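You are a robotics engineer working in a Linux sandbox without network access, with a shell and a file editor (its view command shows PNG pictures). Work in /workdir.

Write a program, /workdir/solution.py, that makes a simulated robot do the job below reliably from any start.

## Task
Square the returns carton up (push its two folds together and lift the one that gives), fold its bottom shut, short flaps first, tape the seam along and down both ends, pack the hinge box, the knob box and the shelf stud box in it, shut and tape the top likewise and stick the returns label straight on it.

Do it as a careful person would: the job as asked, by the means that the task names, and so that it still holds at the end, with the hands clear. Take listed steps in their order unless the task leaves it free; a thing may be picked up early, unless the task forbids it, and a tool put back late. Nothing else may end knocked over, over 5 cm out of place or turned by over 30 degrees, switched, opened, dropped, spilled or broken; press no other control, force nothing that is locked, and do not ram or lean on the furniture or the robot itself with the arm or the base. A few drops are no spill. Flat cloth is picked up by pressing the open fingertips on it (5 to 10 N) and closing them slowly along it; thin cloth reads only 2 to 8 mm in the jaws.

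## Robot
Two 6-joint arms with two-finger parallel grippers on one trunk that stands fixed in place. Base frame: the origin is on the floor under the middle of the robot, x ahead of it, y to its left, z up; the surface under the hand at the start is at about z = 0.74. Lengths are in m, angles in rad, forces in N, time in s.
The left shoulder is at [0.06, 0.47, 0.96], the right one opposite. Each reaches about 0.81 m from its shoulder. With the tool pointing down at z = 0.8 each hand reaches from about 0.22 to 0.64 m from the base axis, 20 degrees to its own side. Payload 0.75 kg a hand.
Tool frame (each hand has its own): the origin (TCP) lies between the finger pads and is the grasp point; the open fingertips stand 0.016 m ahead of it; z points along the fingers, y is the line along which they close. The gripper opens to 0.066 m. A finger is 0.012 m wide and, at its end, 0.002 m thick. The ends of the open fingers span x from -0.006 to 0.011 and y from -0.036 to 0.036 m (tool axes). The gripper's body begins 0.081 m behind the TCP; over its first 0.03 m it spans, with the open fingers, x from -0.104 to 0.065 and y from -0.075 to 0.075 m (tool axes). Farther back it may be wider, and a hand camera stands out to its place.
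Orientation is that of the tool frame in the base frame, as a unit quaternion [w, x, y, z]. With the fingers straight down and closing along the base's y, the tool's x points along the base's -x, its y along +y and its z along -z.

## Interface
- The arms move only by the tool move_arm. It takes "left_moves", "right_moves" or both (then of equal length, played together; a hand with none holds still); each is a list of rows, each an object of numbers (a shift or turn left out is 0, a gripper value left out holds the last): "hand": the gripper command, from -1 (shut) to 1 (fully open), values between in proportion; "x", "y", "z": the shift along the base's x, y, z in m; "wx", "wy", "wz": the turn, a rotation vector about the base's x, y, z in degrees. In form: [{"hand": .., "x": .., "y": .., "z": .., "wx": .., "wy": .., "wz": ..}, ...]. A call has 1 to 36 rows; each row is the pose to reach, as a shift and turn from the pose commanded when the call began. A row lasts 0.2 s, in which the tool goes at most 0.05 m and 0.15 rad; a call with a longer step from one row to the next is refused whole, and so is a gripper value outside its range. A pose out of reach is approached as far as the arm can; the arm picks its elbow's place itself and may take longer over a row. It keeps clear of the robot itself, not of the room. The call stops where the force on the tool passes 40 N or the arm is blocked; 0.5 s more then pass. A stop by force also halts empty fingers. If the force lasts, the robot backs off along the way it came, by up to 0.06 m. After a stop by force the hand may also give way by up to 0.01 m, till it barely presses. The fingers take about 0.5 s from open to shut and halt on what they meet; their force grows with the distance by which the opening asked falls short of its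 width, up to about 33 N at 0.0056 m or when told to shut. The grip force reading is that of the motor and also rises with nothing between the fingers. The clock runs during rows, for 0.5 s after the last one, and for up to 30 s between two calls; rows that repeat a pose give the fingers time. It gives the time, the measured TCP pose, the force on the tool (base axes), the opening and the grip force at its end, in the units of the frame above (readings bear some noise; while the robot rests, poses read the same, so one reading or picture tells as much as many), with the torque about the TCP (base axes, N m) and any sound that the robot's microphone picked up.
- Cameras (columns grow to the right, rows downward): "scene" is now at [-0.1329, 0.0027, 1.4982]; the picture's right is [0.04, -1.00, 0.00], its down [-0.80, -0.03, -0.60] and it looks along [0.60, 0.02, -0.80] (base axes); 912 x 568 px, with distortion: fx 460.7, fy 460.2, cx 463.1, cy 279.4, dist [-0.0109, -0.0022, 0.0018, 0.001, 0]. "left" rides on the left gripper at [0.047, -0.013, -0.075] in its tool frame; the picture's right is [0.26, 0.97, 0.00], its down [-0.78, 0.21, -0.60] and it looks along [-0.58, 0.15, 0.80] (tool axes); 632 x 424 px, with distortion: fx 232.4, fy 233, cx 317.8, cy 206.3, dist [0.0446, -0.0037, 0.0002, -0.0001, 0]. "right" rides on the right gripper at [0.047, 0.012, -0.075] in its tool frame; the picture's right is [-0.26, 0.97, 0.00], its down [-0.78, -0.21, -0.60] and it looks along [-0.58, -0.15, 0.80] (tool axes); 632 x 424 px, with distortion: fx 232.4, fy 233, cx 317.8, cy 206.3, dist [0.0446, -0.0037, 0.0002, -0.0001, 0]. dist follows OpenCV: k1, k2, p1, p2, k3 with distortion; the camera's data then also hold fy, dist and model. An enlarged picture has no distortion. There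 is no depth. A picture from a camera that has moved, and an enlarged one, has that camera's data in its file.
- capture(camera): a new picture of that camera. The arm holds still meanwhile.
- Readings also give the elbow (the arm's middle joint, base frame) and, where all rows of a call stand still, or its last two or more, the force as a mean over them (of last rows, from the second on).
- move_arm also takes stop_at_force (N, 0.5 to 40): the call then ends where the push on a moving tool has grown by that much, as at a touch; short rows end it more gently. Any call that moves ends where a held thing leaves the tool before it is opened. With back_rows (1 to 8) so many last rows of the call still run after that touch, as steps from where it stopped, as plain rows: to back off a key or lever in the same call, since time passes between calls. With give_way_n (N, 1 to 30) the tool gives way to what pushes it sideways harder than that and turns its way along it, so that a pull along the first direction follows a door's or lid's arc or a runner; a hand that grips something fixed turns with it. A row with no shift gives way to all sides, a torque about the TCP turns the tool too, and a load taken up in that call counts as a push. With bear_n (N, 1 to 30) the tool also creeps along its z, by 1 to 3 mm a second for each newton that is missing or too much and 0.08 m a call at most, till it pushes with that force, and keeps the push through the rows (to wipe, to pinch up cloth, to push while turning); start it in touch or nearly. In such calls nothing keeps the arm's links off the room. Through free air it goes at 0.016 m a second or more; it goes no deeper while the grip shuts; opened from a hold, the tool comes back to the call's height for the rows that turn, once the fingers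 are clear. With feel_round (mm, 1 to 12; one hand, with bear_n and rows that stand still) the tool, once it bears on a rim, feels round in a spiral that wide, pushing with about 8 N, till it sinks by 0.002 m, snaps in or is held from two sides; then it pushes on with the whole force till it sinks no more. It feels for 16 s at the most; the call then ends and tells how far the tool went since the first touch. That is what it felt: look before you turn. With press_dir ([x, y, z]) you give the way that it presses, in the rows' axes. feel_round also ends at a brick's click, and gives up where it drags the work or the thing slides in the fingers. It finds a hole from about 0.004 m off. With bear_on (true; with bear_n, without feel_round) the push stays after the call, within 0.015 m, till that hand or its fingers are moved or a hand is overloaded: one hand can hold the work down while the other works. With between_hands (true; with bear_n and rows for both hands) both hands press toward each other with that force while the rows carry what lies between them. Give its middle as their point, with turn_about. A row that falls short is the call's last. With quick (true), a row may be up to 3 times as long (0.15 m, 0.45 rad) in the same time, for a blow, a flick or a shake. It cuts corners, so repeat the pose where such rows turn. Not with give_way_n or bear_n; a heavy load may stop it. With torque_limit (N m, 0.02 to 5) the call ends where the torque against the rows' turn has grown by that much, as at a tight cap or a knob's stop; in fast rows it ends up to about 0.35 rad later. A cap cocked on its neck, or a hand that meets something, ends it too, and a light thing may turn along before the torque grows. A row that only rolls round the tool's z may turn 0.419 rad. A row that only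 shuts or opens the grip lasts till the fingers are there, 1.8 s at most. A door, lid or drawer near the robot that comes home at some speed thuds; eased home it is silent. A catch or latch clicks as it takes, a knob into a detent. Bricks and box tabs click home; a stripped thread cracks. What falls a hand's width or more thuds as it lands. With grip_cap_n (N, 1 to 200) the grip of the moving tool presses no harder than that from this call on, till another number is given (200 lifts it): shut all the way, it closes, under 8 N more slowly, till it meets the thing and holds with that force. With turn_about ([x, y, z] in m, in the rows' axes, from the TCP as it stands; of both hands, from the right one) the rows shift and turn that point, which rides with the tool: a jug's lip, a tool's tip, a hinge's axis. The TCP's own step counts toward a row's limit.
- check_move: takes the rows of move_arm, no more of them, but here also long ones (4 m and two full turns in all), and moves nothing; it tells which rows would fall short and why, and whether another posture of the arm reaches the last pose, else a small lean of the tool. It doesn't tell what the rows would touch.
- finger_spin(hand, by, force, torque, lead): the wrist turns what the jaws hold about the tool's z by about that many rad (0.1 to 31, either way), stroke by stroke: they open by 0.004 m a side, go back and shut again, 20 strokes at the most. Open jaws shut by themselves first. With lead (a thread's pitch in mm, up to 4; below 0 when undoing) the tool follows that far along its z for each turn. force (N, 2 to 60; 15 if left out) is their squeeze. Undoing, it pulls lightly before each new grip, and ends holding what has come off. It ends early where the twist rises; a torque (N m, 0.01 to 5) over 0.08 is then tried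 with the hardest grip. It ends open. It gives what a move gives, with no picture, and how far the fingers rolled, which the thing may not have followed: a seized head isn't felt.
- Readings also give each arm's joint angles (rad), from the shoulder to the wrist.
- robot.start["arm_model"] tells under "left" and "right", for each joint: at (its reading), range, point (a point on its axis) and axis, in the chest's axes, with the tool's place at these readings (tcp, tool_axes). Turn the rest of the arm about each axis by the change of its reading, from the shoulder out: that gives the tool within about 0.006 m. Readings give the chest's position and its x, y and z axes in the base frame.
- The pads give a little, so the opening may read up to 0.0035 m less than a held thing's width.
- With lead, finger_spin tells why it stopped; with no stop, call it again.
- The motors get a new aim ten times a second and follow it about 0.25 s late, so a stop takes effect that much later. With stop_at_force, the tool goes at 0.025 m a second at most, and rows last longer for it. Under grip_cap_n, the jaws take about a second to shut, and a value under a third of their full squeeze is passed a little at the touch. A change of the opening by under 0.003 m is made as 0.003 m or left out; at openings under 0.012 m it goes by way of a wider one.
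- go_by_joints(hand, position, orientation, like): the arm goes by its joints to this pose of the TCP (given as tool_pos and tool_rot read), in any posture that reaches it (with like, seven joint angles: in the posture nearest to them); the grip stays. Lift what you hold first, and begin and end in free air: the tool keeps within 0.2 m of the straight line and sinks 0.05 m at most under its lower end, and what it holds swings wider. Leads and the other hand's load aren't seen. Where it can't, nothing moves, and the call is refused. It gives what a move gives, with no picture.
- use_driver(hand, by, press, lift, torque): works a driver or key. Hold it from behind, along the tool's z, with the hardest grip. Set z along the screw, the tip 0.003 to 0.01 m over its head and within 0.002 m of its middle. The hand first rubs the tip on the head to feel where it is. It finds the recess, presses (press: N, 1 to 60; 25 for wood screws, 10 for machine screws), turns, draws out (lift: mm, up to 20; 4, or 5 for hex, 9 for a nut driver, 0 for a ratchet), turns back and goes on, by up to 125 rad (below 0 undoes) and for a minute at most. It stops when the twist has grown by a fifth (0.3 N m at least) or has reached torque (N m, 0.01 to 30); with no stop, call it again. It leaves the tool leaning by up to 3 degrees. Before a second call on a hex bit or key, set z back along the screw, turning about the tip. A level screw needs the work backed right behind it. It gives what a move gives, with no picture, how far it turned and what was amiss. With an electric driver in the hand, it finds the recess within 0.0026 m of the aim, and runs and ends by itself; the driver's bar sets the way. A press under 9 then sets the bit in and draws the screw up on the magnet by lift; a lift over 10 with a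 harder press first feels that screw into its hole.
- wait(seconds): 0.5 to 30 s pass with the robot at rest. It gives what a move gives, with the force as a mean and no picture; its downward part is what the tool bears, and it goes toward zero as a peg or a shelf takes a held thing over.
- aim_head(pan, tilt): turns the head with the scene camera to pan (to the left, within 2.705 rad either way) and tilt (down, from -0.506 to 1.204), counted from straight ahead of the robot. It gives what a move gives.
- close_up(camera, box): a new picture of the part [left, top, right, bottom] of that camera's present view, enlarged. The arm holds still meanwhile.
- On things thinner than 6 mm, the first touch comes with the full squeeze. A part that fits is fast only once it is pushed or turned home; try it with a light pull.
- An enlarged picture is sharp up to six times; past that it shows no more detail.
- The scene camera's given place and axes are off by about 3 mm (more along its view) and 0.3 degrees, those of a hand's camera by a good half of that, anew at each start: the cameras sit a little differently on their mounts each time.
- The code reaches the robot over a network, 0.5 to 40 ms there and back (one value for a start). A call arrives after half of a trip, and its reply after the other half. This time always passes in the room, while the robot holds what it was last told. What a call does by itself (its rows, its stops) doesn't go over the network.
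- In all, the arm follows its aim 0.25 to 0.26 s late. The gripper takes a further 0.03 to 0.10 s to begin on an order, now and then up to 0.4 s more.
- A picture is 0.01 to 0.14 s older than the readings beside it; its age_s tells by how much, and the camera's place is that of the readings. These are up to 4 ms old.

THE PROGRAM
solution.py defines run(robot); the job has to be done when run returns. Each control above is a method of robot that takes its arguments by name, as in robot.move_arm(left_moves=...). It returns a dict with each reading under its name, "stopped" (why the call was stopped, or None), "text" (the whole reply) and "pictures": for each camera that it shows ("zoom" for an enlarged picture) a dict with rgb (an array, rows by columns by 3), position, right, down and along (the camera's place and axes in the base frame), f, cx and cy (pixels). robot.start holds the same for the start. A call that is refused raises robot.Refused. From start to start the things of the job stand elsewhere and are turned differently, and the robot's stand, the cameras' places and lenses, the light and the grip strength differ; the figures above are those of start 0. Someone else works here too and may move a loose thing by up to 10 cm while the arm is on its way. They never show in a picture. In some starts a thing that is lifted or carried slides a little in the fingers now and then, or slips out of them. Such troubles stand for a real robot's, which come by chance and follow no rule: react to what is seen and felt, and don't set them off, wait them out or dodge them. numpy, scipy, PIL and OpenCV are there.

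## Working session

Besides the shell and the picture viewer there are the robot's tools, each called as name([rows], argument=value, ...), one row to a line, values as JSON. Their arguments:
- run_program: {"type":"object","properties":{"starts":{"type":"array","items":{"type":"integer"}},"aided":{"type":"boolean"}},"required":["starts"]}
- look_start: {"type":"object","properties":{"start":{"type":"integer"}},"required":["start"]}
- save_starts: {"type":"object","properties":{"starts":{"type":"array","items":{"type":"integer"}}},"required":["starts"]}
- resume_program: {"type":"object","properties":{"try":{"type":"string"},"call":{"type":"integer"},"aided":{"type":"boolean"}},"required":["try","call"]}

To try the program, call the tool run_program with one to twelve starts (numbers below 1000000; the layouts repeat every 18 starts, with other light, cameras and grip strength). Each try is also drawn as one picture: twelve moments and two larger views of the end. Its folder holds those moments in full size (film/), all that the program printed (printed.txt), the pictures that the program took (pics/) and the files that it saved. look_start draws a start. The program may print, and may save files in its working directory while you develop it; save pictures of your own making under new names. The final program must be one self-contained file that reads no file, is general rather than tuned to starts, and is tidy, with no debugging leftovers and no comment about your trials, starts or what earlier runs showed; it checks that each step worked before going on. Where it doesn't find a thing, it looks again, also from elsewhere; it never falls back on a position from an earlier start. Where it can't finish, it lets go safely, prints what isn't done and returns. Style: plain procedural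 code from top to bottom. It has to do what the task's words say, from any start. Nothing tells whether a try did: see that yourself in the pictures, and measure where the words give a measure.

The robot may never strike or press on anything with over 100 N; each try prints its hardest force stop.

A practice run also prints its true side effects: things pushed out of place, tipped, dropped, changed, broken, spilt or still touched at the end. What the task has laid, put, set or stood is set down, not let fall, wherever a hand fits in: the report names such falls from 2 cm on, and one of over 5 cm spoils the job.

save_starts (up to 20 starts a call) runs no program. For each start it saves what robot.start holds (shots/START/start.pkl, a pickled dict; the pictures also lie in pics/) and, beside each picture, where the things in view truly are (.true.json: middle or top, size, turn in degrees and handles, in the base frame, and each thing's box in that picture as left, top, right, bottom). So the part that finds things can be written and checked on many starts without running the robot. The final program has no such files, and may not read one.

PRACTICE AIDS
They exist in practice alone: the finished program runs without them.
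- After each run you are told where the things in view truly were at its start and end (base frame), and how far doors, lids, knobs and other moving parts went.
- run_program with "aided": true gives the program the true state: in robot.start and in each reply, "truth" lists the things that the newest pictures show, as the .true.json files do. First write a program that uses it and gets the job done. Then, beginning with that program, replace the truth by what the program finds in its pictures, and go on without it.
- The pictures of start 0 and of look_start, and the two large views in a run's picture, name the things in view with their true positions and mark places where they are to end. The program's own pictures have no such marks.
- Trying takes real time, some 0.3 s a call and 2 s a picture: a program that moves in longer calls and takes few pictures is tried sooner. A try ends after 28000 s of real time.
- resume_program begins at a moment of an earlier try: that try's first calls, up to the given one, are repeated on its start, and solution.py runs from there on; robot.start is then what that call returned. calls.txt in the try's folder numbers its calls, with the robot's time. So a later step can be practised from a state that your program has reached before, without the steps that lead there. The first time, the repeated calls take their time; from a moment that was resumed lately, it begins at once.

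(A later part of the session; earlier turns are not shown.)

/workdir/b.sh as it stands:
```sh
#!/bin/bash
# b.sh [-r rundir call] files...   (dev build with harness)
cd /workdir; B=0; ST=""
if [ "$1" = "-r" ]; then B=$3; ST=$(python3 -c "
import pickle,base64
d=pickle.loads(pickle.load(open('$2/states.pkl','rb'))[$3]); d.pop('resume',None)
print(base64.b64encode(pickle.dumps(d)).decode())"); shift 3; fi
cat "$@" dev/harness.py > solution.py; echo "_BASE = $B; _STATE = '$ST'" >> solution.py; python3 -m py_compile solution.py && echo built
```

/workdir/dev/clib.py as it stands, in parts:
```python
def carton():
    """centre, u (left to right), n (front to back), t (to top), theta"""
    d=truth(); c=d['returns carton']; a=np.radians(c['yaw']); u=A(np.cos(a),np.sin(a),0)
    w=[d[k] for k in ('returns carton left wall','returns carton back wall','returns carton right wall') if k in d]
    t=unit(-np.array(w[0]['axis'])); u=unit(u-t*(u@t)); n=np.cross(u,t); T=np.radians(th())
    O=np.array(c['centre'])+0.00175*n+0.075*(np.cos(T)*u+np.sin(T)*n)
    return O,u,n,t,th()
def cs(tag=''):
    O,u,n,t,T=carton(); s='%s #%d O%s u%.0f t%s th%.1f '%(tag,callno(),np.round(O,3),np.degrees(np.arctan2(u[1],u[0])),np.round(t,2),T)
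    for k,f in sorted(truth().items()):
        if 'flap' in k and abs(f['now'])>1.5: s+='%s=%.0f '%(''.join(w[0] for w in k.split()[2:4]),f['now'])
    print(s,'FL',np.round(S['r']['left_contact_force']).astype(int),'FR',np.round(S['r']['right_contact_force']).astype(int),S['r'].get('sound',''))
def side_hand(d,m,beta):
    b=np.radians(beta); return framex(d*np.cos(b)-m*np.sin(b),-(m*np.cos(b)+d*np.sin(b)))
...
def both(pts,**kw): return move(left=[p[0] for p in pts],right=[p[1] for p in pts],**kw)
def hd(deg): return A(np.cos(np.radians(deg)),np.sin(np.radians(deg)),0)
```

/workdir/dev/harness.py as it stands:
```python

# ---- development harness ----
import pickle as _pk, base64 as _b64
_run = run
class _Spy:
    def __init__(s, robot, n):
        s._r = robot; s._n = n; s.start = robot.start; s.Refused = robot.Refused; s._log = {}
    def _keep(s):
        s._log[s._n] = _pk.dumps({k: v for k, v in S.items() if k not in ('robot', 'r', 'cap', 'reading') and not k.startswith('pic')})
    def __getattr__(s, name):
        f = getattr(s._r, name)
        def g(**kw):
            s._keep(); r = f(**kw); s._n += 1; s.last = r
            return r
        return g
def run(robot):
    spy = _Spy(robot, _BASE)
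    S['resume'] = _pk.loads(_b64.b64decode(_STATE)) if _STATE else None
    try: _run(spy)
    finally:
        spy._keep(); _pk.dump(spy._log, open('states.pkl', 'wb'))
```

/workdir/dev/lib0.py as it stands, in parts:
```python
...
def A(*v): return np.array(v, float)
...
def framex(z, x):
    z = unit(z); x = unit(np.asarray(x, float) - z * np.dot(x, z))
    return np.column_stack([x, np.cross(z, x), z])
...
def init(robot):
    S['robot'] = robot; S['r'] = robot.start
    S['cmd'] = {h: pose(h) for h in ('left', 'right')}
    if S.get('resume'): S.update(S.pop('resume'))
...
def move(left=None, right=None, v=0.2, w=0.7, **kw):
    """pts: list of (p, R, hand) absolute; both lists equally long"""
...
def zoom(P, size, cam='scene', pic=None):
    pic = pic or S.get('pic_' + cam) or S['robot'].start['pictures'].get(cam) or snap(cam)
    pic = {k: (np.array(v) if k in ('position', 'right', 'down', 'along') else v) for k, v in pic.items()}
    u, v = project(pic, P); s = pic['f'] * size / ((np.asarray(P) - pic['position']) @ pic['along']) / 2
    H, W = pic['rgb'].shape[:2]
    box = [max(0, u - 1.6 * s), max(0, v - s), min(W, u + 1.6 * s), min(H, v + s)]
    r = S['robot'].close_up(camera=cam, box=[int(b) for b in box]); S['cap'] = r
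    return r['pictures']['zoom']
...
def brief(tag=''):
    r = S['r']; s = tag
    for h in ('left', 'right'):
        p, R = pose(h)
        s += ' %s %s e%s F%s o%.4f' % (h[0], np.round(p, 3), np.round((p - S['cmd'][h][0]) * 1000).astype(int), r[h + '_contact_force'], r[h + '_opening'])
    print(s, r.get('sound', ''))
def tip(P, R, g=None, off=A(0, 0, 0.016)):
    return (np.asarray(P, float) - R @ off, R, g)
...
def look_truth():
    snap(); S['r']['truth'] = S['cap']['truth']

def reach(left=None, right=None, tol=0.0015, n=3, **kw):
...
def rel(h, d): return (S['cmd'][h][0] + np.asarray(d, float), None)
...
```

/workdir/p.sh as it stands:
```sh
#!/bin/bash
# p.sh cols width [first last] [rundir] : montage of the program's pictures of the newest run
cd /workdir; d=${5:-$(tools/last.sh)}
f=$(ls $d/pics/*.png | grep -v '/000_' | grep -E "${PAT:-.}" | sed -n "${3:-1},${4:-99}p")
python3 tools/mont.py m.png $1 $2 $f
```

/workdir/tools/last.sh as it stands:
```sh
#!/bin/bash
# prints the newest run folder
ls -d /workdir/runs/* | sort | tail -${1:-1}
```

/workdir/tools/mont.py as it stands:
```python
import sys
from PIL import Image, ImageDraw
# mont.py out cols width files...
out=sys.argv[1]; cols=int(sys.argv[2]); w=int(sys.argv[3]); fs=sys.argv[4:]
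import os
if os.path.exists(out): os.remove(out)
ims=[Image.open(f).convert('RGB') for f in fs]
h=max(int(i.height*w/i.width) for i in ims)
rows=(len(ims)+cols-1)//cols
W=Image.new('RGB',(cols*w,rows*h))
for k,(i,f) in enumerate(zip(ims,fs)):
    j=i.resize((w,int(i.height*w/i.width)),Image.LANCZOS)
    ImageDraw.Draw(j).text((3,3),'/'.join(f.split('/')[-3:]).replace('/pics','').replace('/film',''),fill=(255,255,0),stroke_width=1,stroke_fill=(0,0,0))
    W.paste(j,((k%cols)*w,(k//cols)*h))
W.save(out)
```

resume_program(try="runs/022_start0", call=84, aided=true)

```text
start 0: the program ran to its end; ended at 120 s after 17 calls; force stops 0; side effects: none; picture: runs/023_start0/film.png
truly, at the start (base frame, m): returns carton middle [0.375, -0.132, 0.742], turned -90.0 degrees; hinge box middle [0.338, 0.208, 0.759], turned -56.0 degrees; returns carton inside top [0.331, -0.133, 0.818], turned -90.0 degrees; knob box middle [0.325, 0.058, 0.759], turned 24.0 degrees; shelf stud box middle [0.531, 0.038, 0.754], turned 117.0 degrees; returns label middle [0.523, 0.204, 0.815], turned -117.0 degrees; returns carton left wall middle [0.375, -0.097, 0.748], turned to 2.0 degrees (shut 90.0, open 0.0); returns carton left bottom flap middle [0.29, -0.098, 0.748], turned to 0.0 degrees (shut 90.0, open 0.0); returns carton front bottom flap middle [0.287, -0.133, 0.742], turned to 0.0 degrees (shut 90.0, open 0.0); label feeder middle [0.546, 0.193, 0.777], turned -117.0 degrees; returns carton left top flap middle [0.46, -0.097, 0.748], turned to 0.0 degrees (shut 90.0, open 0.0); returns carton front top flap middle [0.464, -0.132, 0.742], turned to 0.0 degrees (shut 90.0, open 0.0); returns carton back wall middle [0.376, -0.282, 0.751], turned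 to 178.0 degrees (shut 90.0, open 0.0); returns carton back bottom flap middle [0.288, -0.283, 0.751], turned to 0.0 degrees (shut 90.0, open 0.0); returns carton back top flap middle [0.465, -0.282, 0.751], turned to 0.0 degrees (shut 90.0, open 0.0)
truly, at the end (base frame, m): returns carton middle [0.288, -0.13, 0.866], turned -90.0 degrees; hinge box middle [0.301, 0.423, 0.759], turned 0.0 degrees; returns carton inside top [0.364, -0.13, 0.911], turned -90.0 degrees; knob box middle [0.292, 0.335, 0.759], turned 0.0 degrees; shelf stud box middle [0.531, 0.038, 0.754], turned 117.0 degrees; returns label middle [0.523, 0.204, 0.815], turned -117.0 degrees; returns carton left bottom flap middle [0.363, -0.045, 0.946], turned to 30.3 degrees (shut 90.0, open 0.0); returns carton right bottom flap middle [0.366, -0.225, 0.942], turned to 41.0 degrees (shut 90.0, open 0.0); returns carton left wall middle [0.365, -0.026, 0.866], turned to 83.8 degrees (shut 90.0, open 0.0); returns carton right wall middle [0.363, -0.25, 0.866], turned to 83.8 degrees (shut 90.0, open 0.0); returns carton back bottom flap middle [0.454, -0.146, 0.953], turned to -21.5 degrees (shut 90.0, open 0.0); returns carton front bottom flap middle [0.287, -0.13, 0.955], turned to -1.5 degrees (shut 90.0, open 0.0); returns carton back wall middle [0.44, -0.146, 0.866], turned to 96.2 degrees (shut 90.0, open 0.0); returns carton left top flap middle [0.365, -0.027, 0.782], turned to 0.5 degrees (shut 90.0, open 0.0); returns carton right top flap middle [0.363, -0.25, 0.782], turned to 0.0 degrees (shut 90.0, open 0.0); returns carton back top flap middle [0.441, -0.146, 0.778], turned to -1.3 degrees (shut 90.0, open 0.0)
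truly, parts that move: returns carton left wall turns from 90 (shut) to 0 (open) degrees: 2 at the start, 2 to 111.1 on the way, 83.8 at the end; returns carton left bottom flap turns from 90 (shut) to 0 (open) degrees: 0 at the start, 0 to 60.7 on the way, 30.3 at the end; returns carton front bottom flap turns from 90 (shut) to 0 (open) degrees: 0 at the start, -6.8 to 1.1 on the way, -1.5 at the end; returns carton left top flap turns from 90 (shut) to 0 (open) degrees: 0 at the start, 0 to 0.5 on the way, 0.5 at the end; returns carton front top flap turns from 90 (shut) to 0 (open) degrees: 0 at the start, 0 to 1.5 on the way, 1.5 at the end; returns carton back wall turns from 90 (shut) to 0 (open) degrees: 178 at the start, 68.9 to 178 on the way, 96.2 at the end; returns carton back bottom flap turns from 90 (shut) to 0 (open) degrees: 0 at the start, -60.4 to 0 on the way, -21.5 at the end; returns carton back top flap turns from 90 (shut) to 0 (open) degrees: 0 at the start, -1.3 to 4.5 on the way, -1.3 at the end
LIMIT right [ 0.466 -0.14   1.06 ] [ 0.68  0.76  0.    0.38 -0.    2.   -0.89] 0.603
TEXT ['right hand out of reach, approached as far as the arm can: row 6 (row 6: the arm is stretched; short by 0.004 m and 0.0 rad)']
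pre #91 O[ 0.368 -0.136  0.866] u-91 t[-0. -0. -1.] th83.4 bb=-14  FL [ 4 -5  1] FR [-2 -1  0] 
20 #93 O[ 0.368 -0.134  0.867] u-90 t[-0. -0. -1.] th83.5 bb=-14 lb=6 rb=7  FL [-5  9 -2] FR [-3 -4  0] 
55 #94 O[ 0.371 -0.136  0.866] u-91 t[-0. -0. -1.] th83.6 bb=-14 bt=3 lb=27 rb=36  FL [-4 13  4] FR [-2 -6  4] 
90 #95 O[ 0.372 -0.137  0.866] u-91 t[-0. -0. -1.] th83.7 bb=-14 bt=3 fb=-5 lb=53 rb=72  FL [ 2  3 14] FR [ 2 -1  7] 
115 #96 O[ 0.374 -0.137  0.866] u-91 t[-0. -0. -1.] th83.7 bb=-26 bt=4 fb=-7 lb=60 rb=78  FL [ 3  3 19] FR [ 0 -6 25] 
135 #97 O[ 0.374 -0.137  0.866] u-91 t[-0. -0. -1.] th83.7 bb=-29 bt=4 fb=-7 lb=61 rb=79  FL [ 7 -5 23] FR [-2 -4 35] 
 l [ 0.39  -0.052  0.947] e[18 -2 40] F[7.3, -5.2, 23.0] o0.0000 r [ 0.376 -0.216  0.938] e[ 7  6 30] F[-1.9, -4.0, 34.6] o0.0000 
LIMIT left [ 0.372 -0.05   0.993] [0.93 0.97 0.   0.27 0.32 1.7  1.01] 0.606
LIMIT left [ 0.372 -0.05   1.008] [0.93 0.95 0.   0.27 0.32 1.72 1.02] 0.612
TEXT ['left hand out of reach, approached as far as the arm can: row 6 (row 6: the arm is stretched; short by 0.01 m and 0.0 rad)']
up #99 O[ 0.364 -0.138  0.866] u-90 t[-0. -0. -1.] th83.8 bb=-22 lb=30 rb=41  FL [-1  2  0] FR [ 0  1 -2] 
 #101 O[ 0.364 -0.138  0.866] u-90 t[-0. -0. -1.] th83.8 bb=-22 lb=30 rb=41  FL [-2  2 -1] FR [ 0  0 -2]
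```

```bash
cd /workdir && PAT=zoom ./p.sh 2 800
```

```text
(no output)
```

View /workdir/m.png

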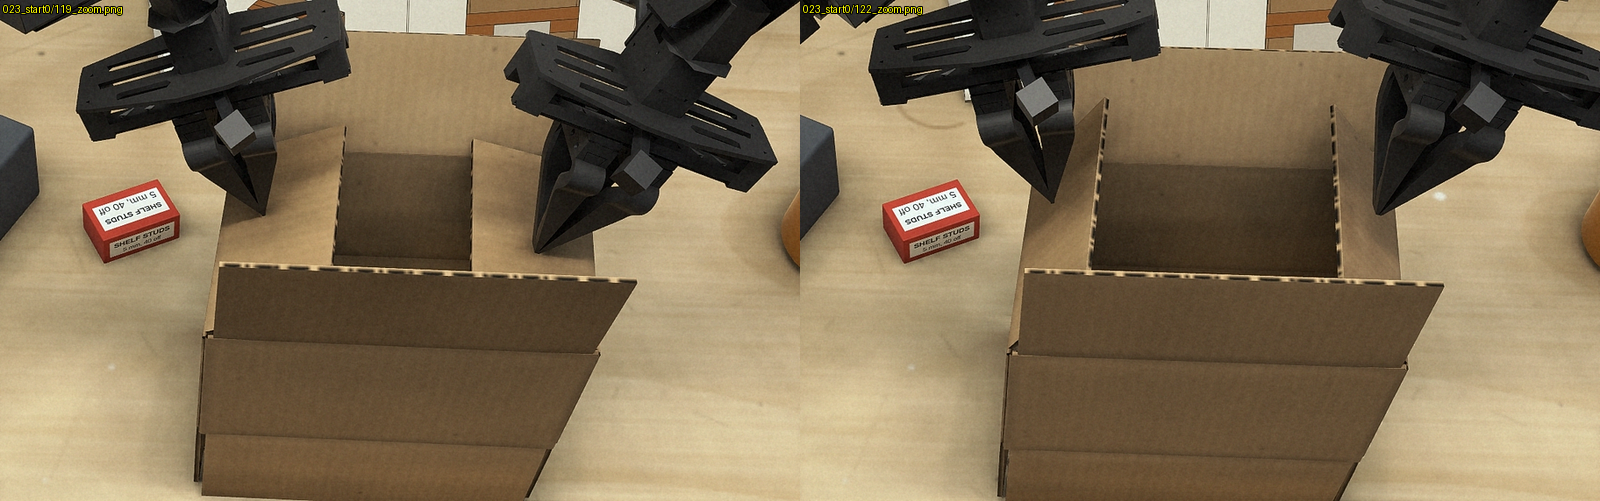

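```bash
cd /workdir && cat >> dev/clib.py <<'E'
def pinch_pair(O,u,T,lean,g=None,up=0.0,sgn=1):
    """standing carton; T = wall angle; sgn=+1 bottom up"""
    n=np.cross(Z,u)*sgn; e=np.cos(np.radians(T))*u+np.sin(np.radians(T))*n; k=np.cross(e,Z)*sgn; out=[]
    for s in (-1,1):
        l=np.radians(lean); f=Z*np.cos(l)+k*s*np.sin(l)
        out.append((O+u*s*0.1115+Z*(0.048+up)+f*0.057,framex(-f,-e*sgn),g))
    return out
def short_pair(O,u,ang,r,beta=52):
    a=np.radians(ang); out=[]
    for s in (-1,1):
        H=O+Z*0.048+u*s*0.11; d=-u*s
        P=H+r*(d*np.sin(a)+Z*np.cos(a))+0.0035*(-d*np.cos(a)+Z*np.sin(a))
        k=np.clip((ang-30)/50,0,1)
        out.append(tip(P,side_hand(d,Z,beta),-1,A(-0.006+0.017*k,0,0.016)))
    return out
E
cat > dev/e11.py <<'E'
def run(robot):
    init(robot); look_truth()
    O,u,n,t,T=carton()
    L,R=pinch_pair(O,u,T,15,0.6)
    move(left=(L[0]+A(-0.02,0.06,0.05),L[1],0.6),right=rel('right',A(-0.05,-0.03,0.01)))
    reach(left=(L[0]+Z*0.04,L[1]),right=(R[0]+Z*0.04,R[1],0.6)); move(left=rel('left',-Z*0.04),right=rel('right',-Z*0.04),v=0.08); cs('pre'); look_truth()
    both([pinch_pair(O,u,T,15,-1)]*4,grip_cap_n=20); cs('pinch')
    O=A(0.37,-0.05,0.866); u=hd(-90)
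    both([pinch_pair(O,u,90,5,-1,0.005)],v=0.08); cs('moved')
    for T in (120,143,90):
        both([pinch_pair(O,u,T,5,-1,0.005)]); cs(str(T))
        if T>140: zoom(O+Z*0.05,0.4)
    both([pinch_pair(O,u,90,0,-1,-0.002)]);both([pinch_pair(O,u,90,0,0.3,-0.002)]*3); cs('open')
    move(left=rel('left',Z*0.04),right=rel('right',Z*0.04)); cs('up')
    O,u,n,t,T=carton()
    L,R=short_pair(O,u,-25,0.06)
    move(left=(L[0]+Z*0.07,L[1],-1),right=(R[0]+Z*0.07,R[1],-1))
    reach(left=L,right=R); cs('pre')
    for ang,r in ((20,0.05),(55,0.045),(90,0.04),(115,0.038),(135,0.038)):
        both([short_pair(O,u,ang,r)],v=0.06); cs(str(ang))
    brief(); zoom(O+Z*0.05,0.3)
    move(left=rel('left',Z*0.08-u*0.04),right=rel('right',Z*0.08+u*0.04),v=0.08); cs('up'); zoom(O+Z*0.05,0.3)
E
./b.sh -r runs/022_start0 84 dev/lib0.py dev/clib.py dev/e11.py
```

```text
built
```

resume_program(try="runs/022_start0", call=84, aided=true)

```text
start 0: the program ran to its end; ended at 130 s after 29 calls; force stops 0; side effects: rt carton left bottom is still touched; rt carton back bottom is still touched; picture: runs/024_start0/film.png
truly, at the start (base frame, m): returns carton middle [0.375, -0.132, 0.742], turned -90.0 degrees; hinge box middle [0.338, 0.208, 0.759], turned -56.0 degrees; returns carton inside top [0.331, -0.133, 0.818], turned -90.0 degrees; knob box middle [0.325, 0.058, 0.759], turned 24.0 degrees; shelf stud box middle [0.531, 0.038, 0.754], turned 117.0 degrees; returns label middle [0.523, 0.204, 0.815], turned -117.0 degrees; returns carton left wall middle [0.375, -0.097, 0.748], turned to 2.0 degrees (shut 90.0, open 0.0); returns carton left bottom flap middle [0.29, -0.098, 0.748], turned to 0.0 degrees (shut 90.0, open 0.0); returns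 carton front bottom flap middle [0.287, -0.133, 0.742], turned to 0.0 degrees (shut 90.0, open 0.0); label feeder middle [0.546, 0.193, 0.777], turned -117.0 degrees; returns carton left top flap middle [0.46, -0.097, 0.748], turned to 0.0 degrees (shut 90.0, open 0.0); returns carton front top flap middle [0.464, -0.132, 0.742], turned to 0.0 degrees (shut 90.0, open 0.0); returns carton back wall middle [0.376, -0.282, 0.751], turned to 178.0 degrees (shut 90.0, open 0.0); returns carton back bottom flap middle [0.288, -0.283, 0.751], turned to 0.0 degrees (shut 90.0, open 0.0); returns carton back top flap middle [0.465, -0.282, 0.751], turned to 0.0 degrees (shut 90.0, open 0.0)
truly, at the end (base frame, m): returns carton middle [0.263, -0.001, 0.869], turned -69.0 degrees; hinge box middle [0.301, 0.423, 0.759], turned 0.0 degrees; returns carton inside top [0.326, 0.02, 0.928], turned -69.0 degrees; knob box middle [0.292, 0.335, 0.759], turned 0.0 degrees; shelf stud box middle [0.531, 0.038, 0.754], turned 117.0 degrees; returns label middle [0.523, 0.204, 0.815], turned -117.0 degrees; returns carton right bottom flap middle [0.364, -0.112, 0.958], turned to 15.5 degrees (shut 90.0, open 0.0); returns carton left bottom flap middle [0.286, 0.083, 0.969], turned to 6.1 degrees (shut 90.0, open 0.0); returns carton back bottom flap middle [0.421, -0.017, 0.977], turned to -34.9 degrees (shut 90.0, open 0.0); returns carton left wall middle [0.3, 0.097, 0.887], turned to 64.5 degrees (shut 90.0, open 0.0); returns carton right wall middle [0.377, -0.112, 0.875], turned to 64.5 degrees (shut 90.0, open 0.0); returns carton back wall middle [0.414, -0.014, 0.893], turned to 115.5 degrees (shut 90.0, open 0.0); returns carton front bottom flap middle [0.247, -0.012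, 0.956], turned to -1.5 degrees (shut 90.0, open 0.0); returns carton left top flap middle [0.314, 0.108, 0.804], turned to -1.5 degrees (shut 90.0, open 0.0); returns carton back top flap middle [0.427, -0.005, 0.806], turned to 1.4 degrees (shut 90.0, open 0.0); returns carton right top flap middle [0.391, -0.104, 0.792], turned to -1.4 degrees (shut 90.0, open 0.0)
truly, parts that move: returns carton left wall turns from 90 (shut) to 0 (open) degrees: 2 at the start, 2 to 135 on the way, 64.5 at the end; returns carton left bottom flap turns from 90 (shut) to 0 (open) degrees: 0 at the start, -12 to 16.7 on the way, 6.1 at the end; returns carton front bottom flap turns from 90 (shut) to 0 (open) degrees: 0 at the start, -13 to 0.4 on the way, -1.5 at the end; returns carton left top flap turns from 90 (shut) to 0 (open) degrees: 0 at the start, -1.5 to 0.5 on the way, -1.5 at the end; returns carton front top flap turns from 90 (shut) to 0 (open) degrees: 0 at the start, -2.6 to 1.8 on the way, 1.5 at the end; returns carton back wall turns from 90 (shut) to 0 (open) degrees: 178 at the start, 45 to 178 on the way, 115.5 at the end; returns carton back bottom flap turns from 90 (shut) to 0 (open) degrees: 0 at the start, -37 to 0 on the way, -34.9 at the end; returns carton back top flap turns from 90 (shut) to 0 (open) degrees: 0 at the start, -0.8 to 6.9 on the way, 1.4 at the end
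pre #90 O[ 0.368 -0.136  0.866] u-91 t[-0. -0. -1.] th83.4 bb=-14  FL [ 5 -7  2] FR [1 0 1] 
pinch #92 O[ 0.367 -0.135  0.866] u-91 t[-0. -0. -1.] th82.9 bb=-14 ft=2 lb=-12 rb=-12  FL [-1 -1  3] FR [-1  1  1] 
moved #93 O[ 0.368 -0.053  0.868] u-90 t[-0.   -0.01 -1.  ] th88.1 bb=-14 lb=-3 rb=-5  FL [ 3 -8  0] FR [-2  1 -1] 
120 #94 O[ 0.368 -0.05   0.868] u-90 t[ 0.01 -0.02 -1.  ] th118.0 bb=-14 rb=-5  FL [ 2 -7  0] FR [-2  0 -1] 
143 #95 O[ 0.367 -0.052  0.869] u-88 t[ 0.02 -0.02 -1.  ] th135.0 bb=-14 rb=-5  FL [-1 -4  0] FR [ 0  1 -2] 
90 #97 O[ 0.368 -0.046  0.868] u-88 t[-0.    0.01 -1.  ] th87.7 bb=-14 lb=-3 rb=-4  FL [-3  0 -2] FR [3 6 0] 
open #99 O[ 0.369 -0.048  0.866] u-90 t[-0. -0. -1.] th88.4 bb=-14  FL [-2  3 -2] FR [-2 -2  0] 
up #100 O[ 0.369 -0.048  0.866] u-90 t[-0. -0. -1.] th88.4 bb=-14  FL [-4  6 -2] FR [-1 -1 -1] 
pre #105 O[ 0.369 -0.046  0.866] u-90 t[-0. -0. -1.] th87.2 bb=-14  FL [-2  0  0] FR [-1  1  0] 
20 #106 O[ 0.369 -0.048  0.866] u-90 t[-0. -0. -1.] th86.3 bb=-14 lb=6 rb=6  FL [-2  6  0] FR [-2 -6  1] 
55 #107 O[ 0.33  -0.04   0.866] u-72 t[-0. -0. -1.] th52.5 bb=-19 lb=4 rb=31  FL [-3  6  1] FR [-1 -5  3] 
90 #108 O[ 0.342 -0.028  0.866] u-73 t[-0. -0. -1.] th41.2 bb=-29 bt=3 fb=-9 lb=14 rb=35  FL [-4 13 12] FR [ -2 -10  13] 
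115 #109 O[ 0.349 -0.024  0.866] u-73 t[-0. -0. -1.] th38.6 bb=-36 bt=6 fb=-11 lb=15 rb=35 rt=-3  FL [-1 10 18] FR [ 0 -9 18] 
135 #110 O[ 0.353 -0.018  0.866] u-73 t[-0. -0. -1.] th34.3 bb=-37 bt=7 fb=-13 lb=17 rb=16 rt=-4  FL [ 2  6 24] FR [ 0 -5 11] 
 l [0.383 0.032 0.943] e[14 -2 34] F[1.6, 5.9, 23.9] o0.0000 r [ 0.375 -0.131  0.925] e[ 7 -1 16] F[-0.2, -5.2, 11.1] o0.0000 
up #112 O[ 0.338 -0.007  0.881] u-69 t[ 0.16  0.11 -0.98] th64.4 bb=-35 lb=6 rb=16  FL [ 0  0 -3] FR [-1  0 -2]
```

```bash
cd /workdir && PAT=zoom ./p.sh 3 600; head -5 $(tools/last.sh)/printed.txt
```

```text
pre #90 O[ 0.368 -0.136  0.866] u-91 t[-0. -0. -1.] th83.4 bb=-14  FL [ 5 -7  2] FR [1 0 1] 
pinch #92 O[ 0.367 -0.135  0.866] u-91 t[-0. -0. -1.] th82.9 bb=-14 ft=2 lb=-12 rb=-12  FL [-1 -1  3] FR [-1  1  1] 
moved #93 O[ 0.368 -0.053  0.868] u-90 t[-0.   -0.01 -1.  ] th88.1 bb=-14 lb=-3 rb=-5  FL [ 3 -8  0] FR [-2  1 -1] 
120 #94 O[ 0.368 -0.05   0.868] u-90 t[ 0.01 -0.02 -1.  ] th118.0 bb=-14 rb=-5  FL [ 2 -7  0] FR [-2  0 -1] 
143 #95 O[ 0.367 -0.052  0.869] u-88 t[ 0.02 -0.02 -1.  ] th135.0 bb=-14 rb=-5  FL [-1 -4  0] FR [ 0  1 -2] 
```

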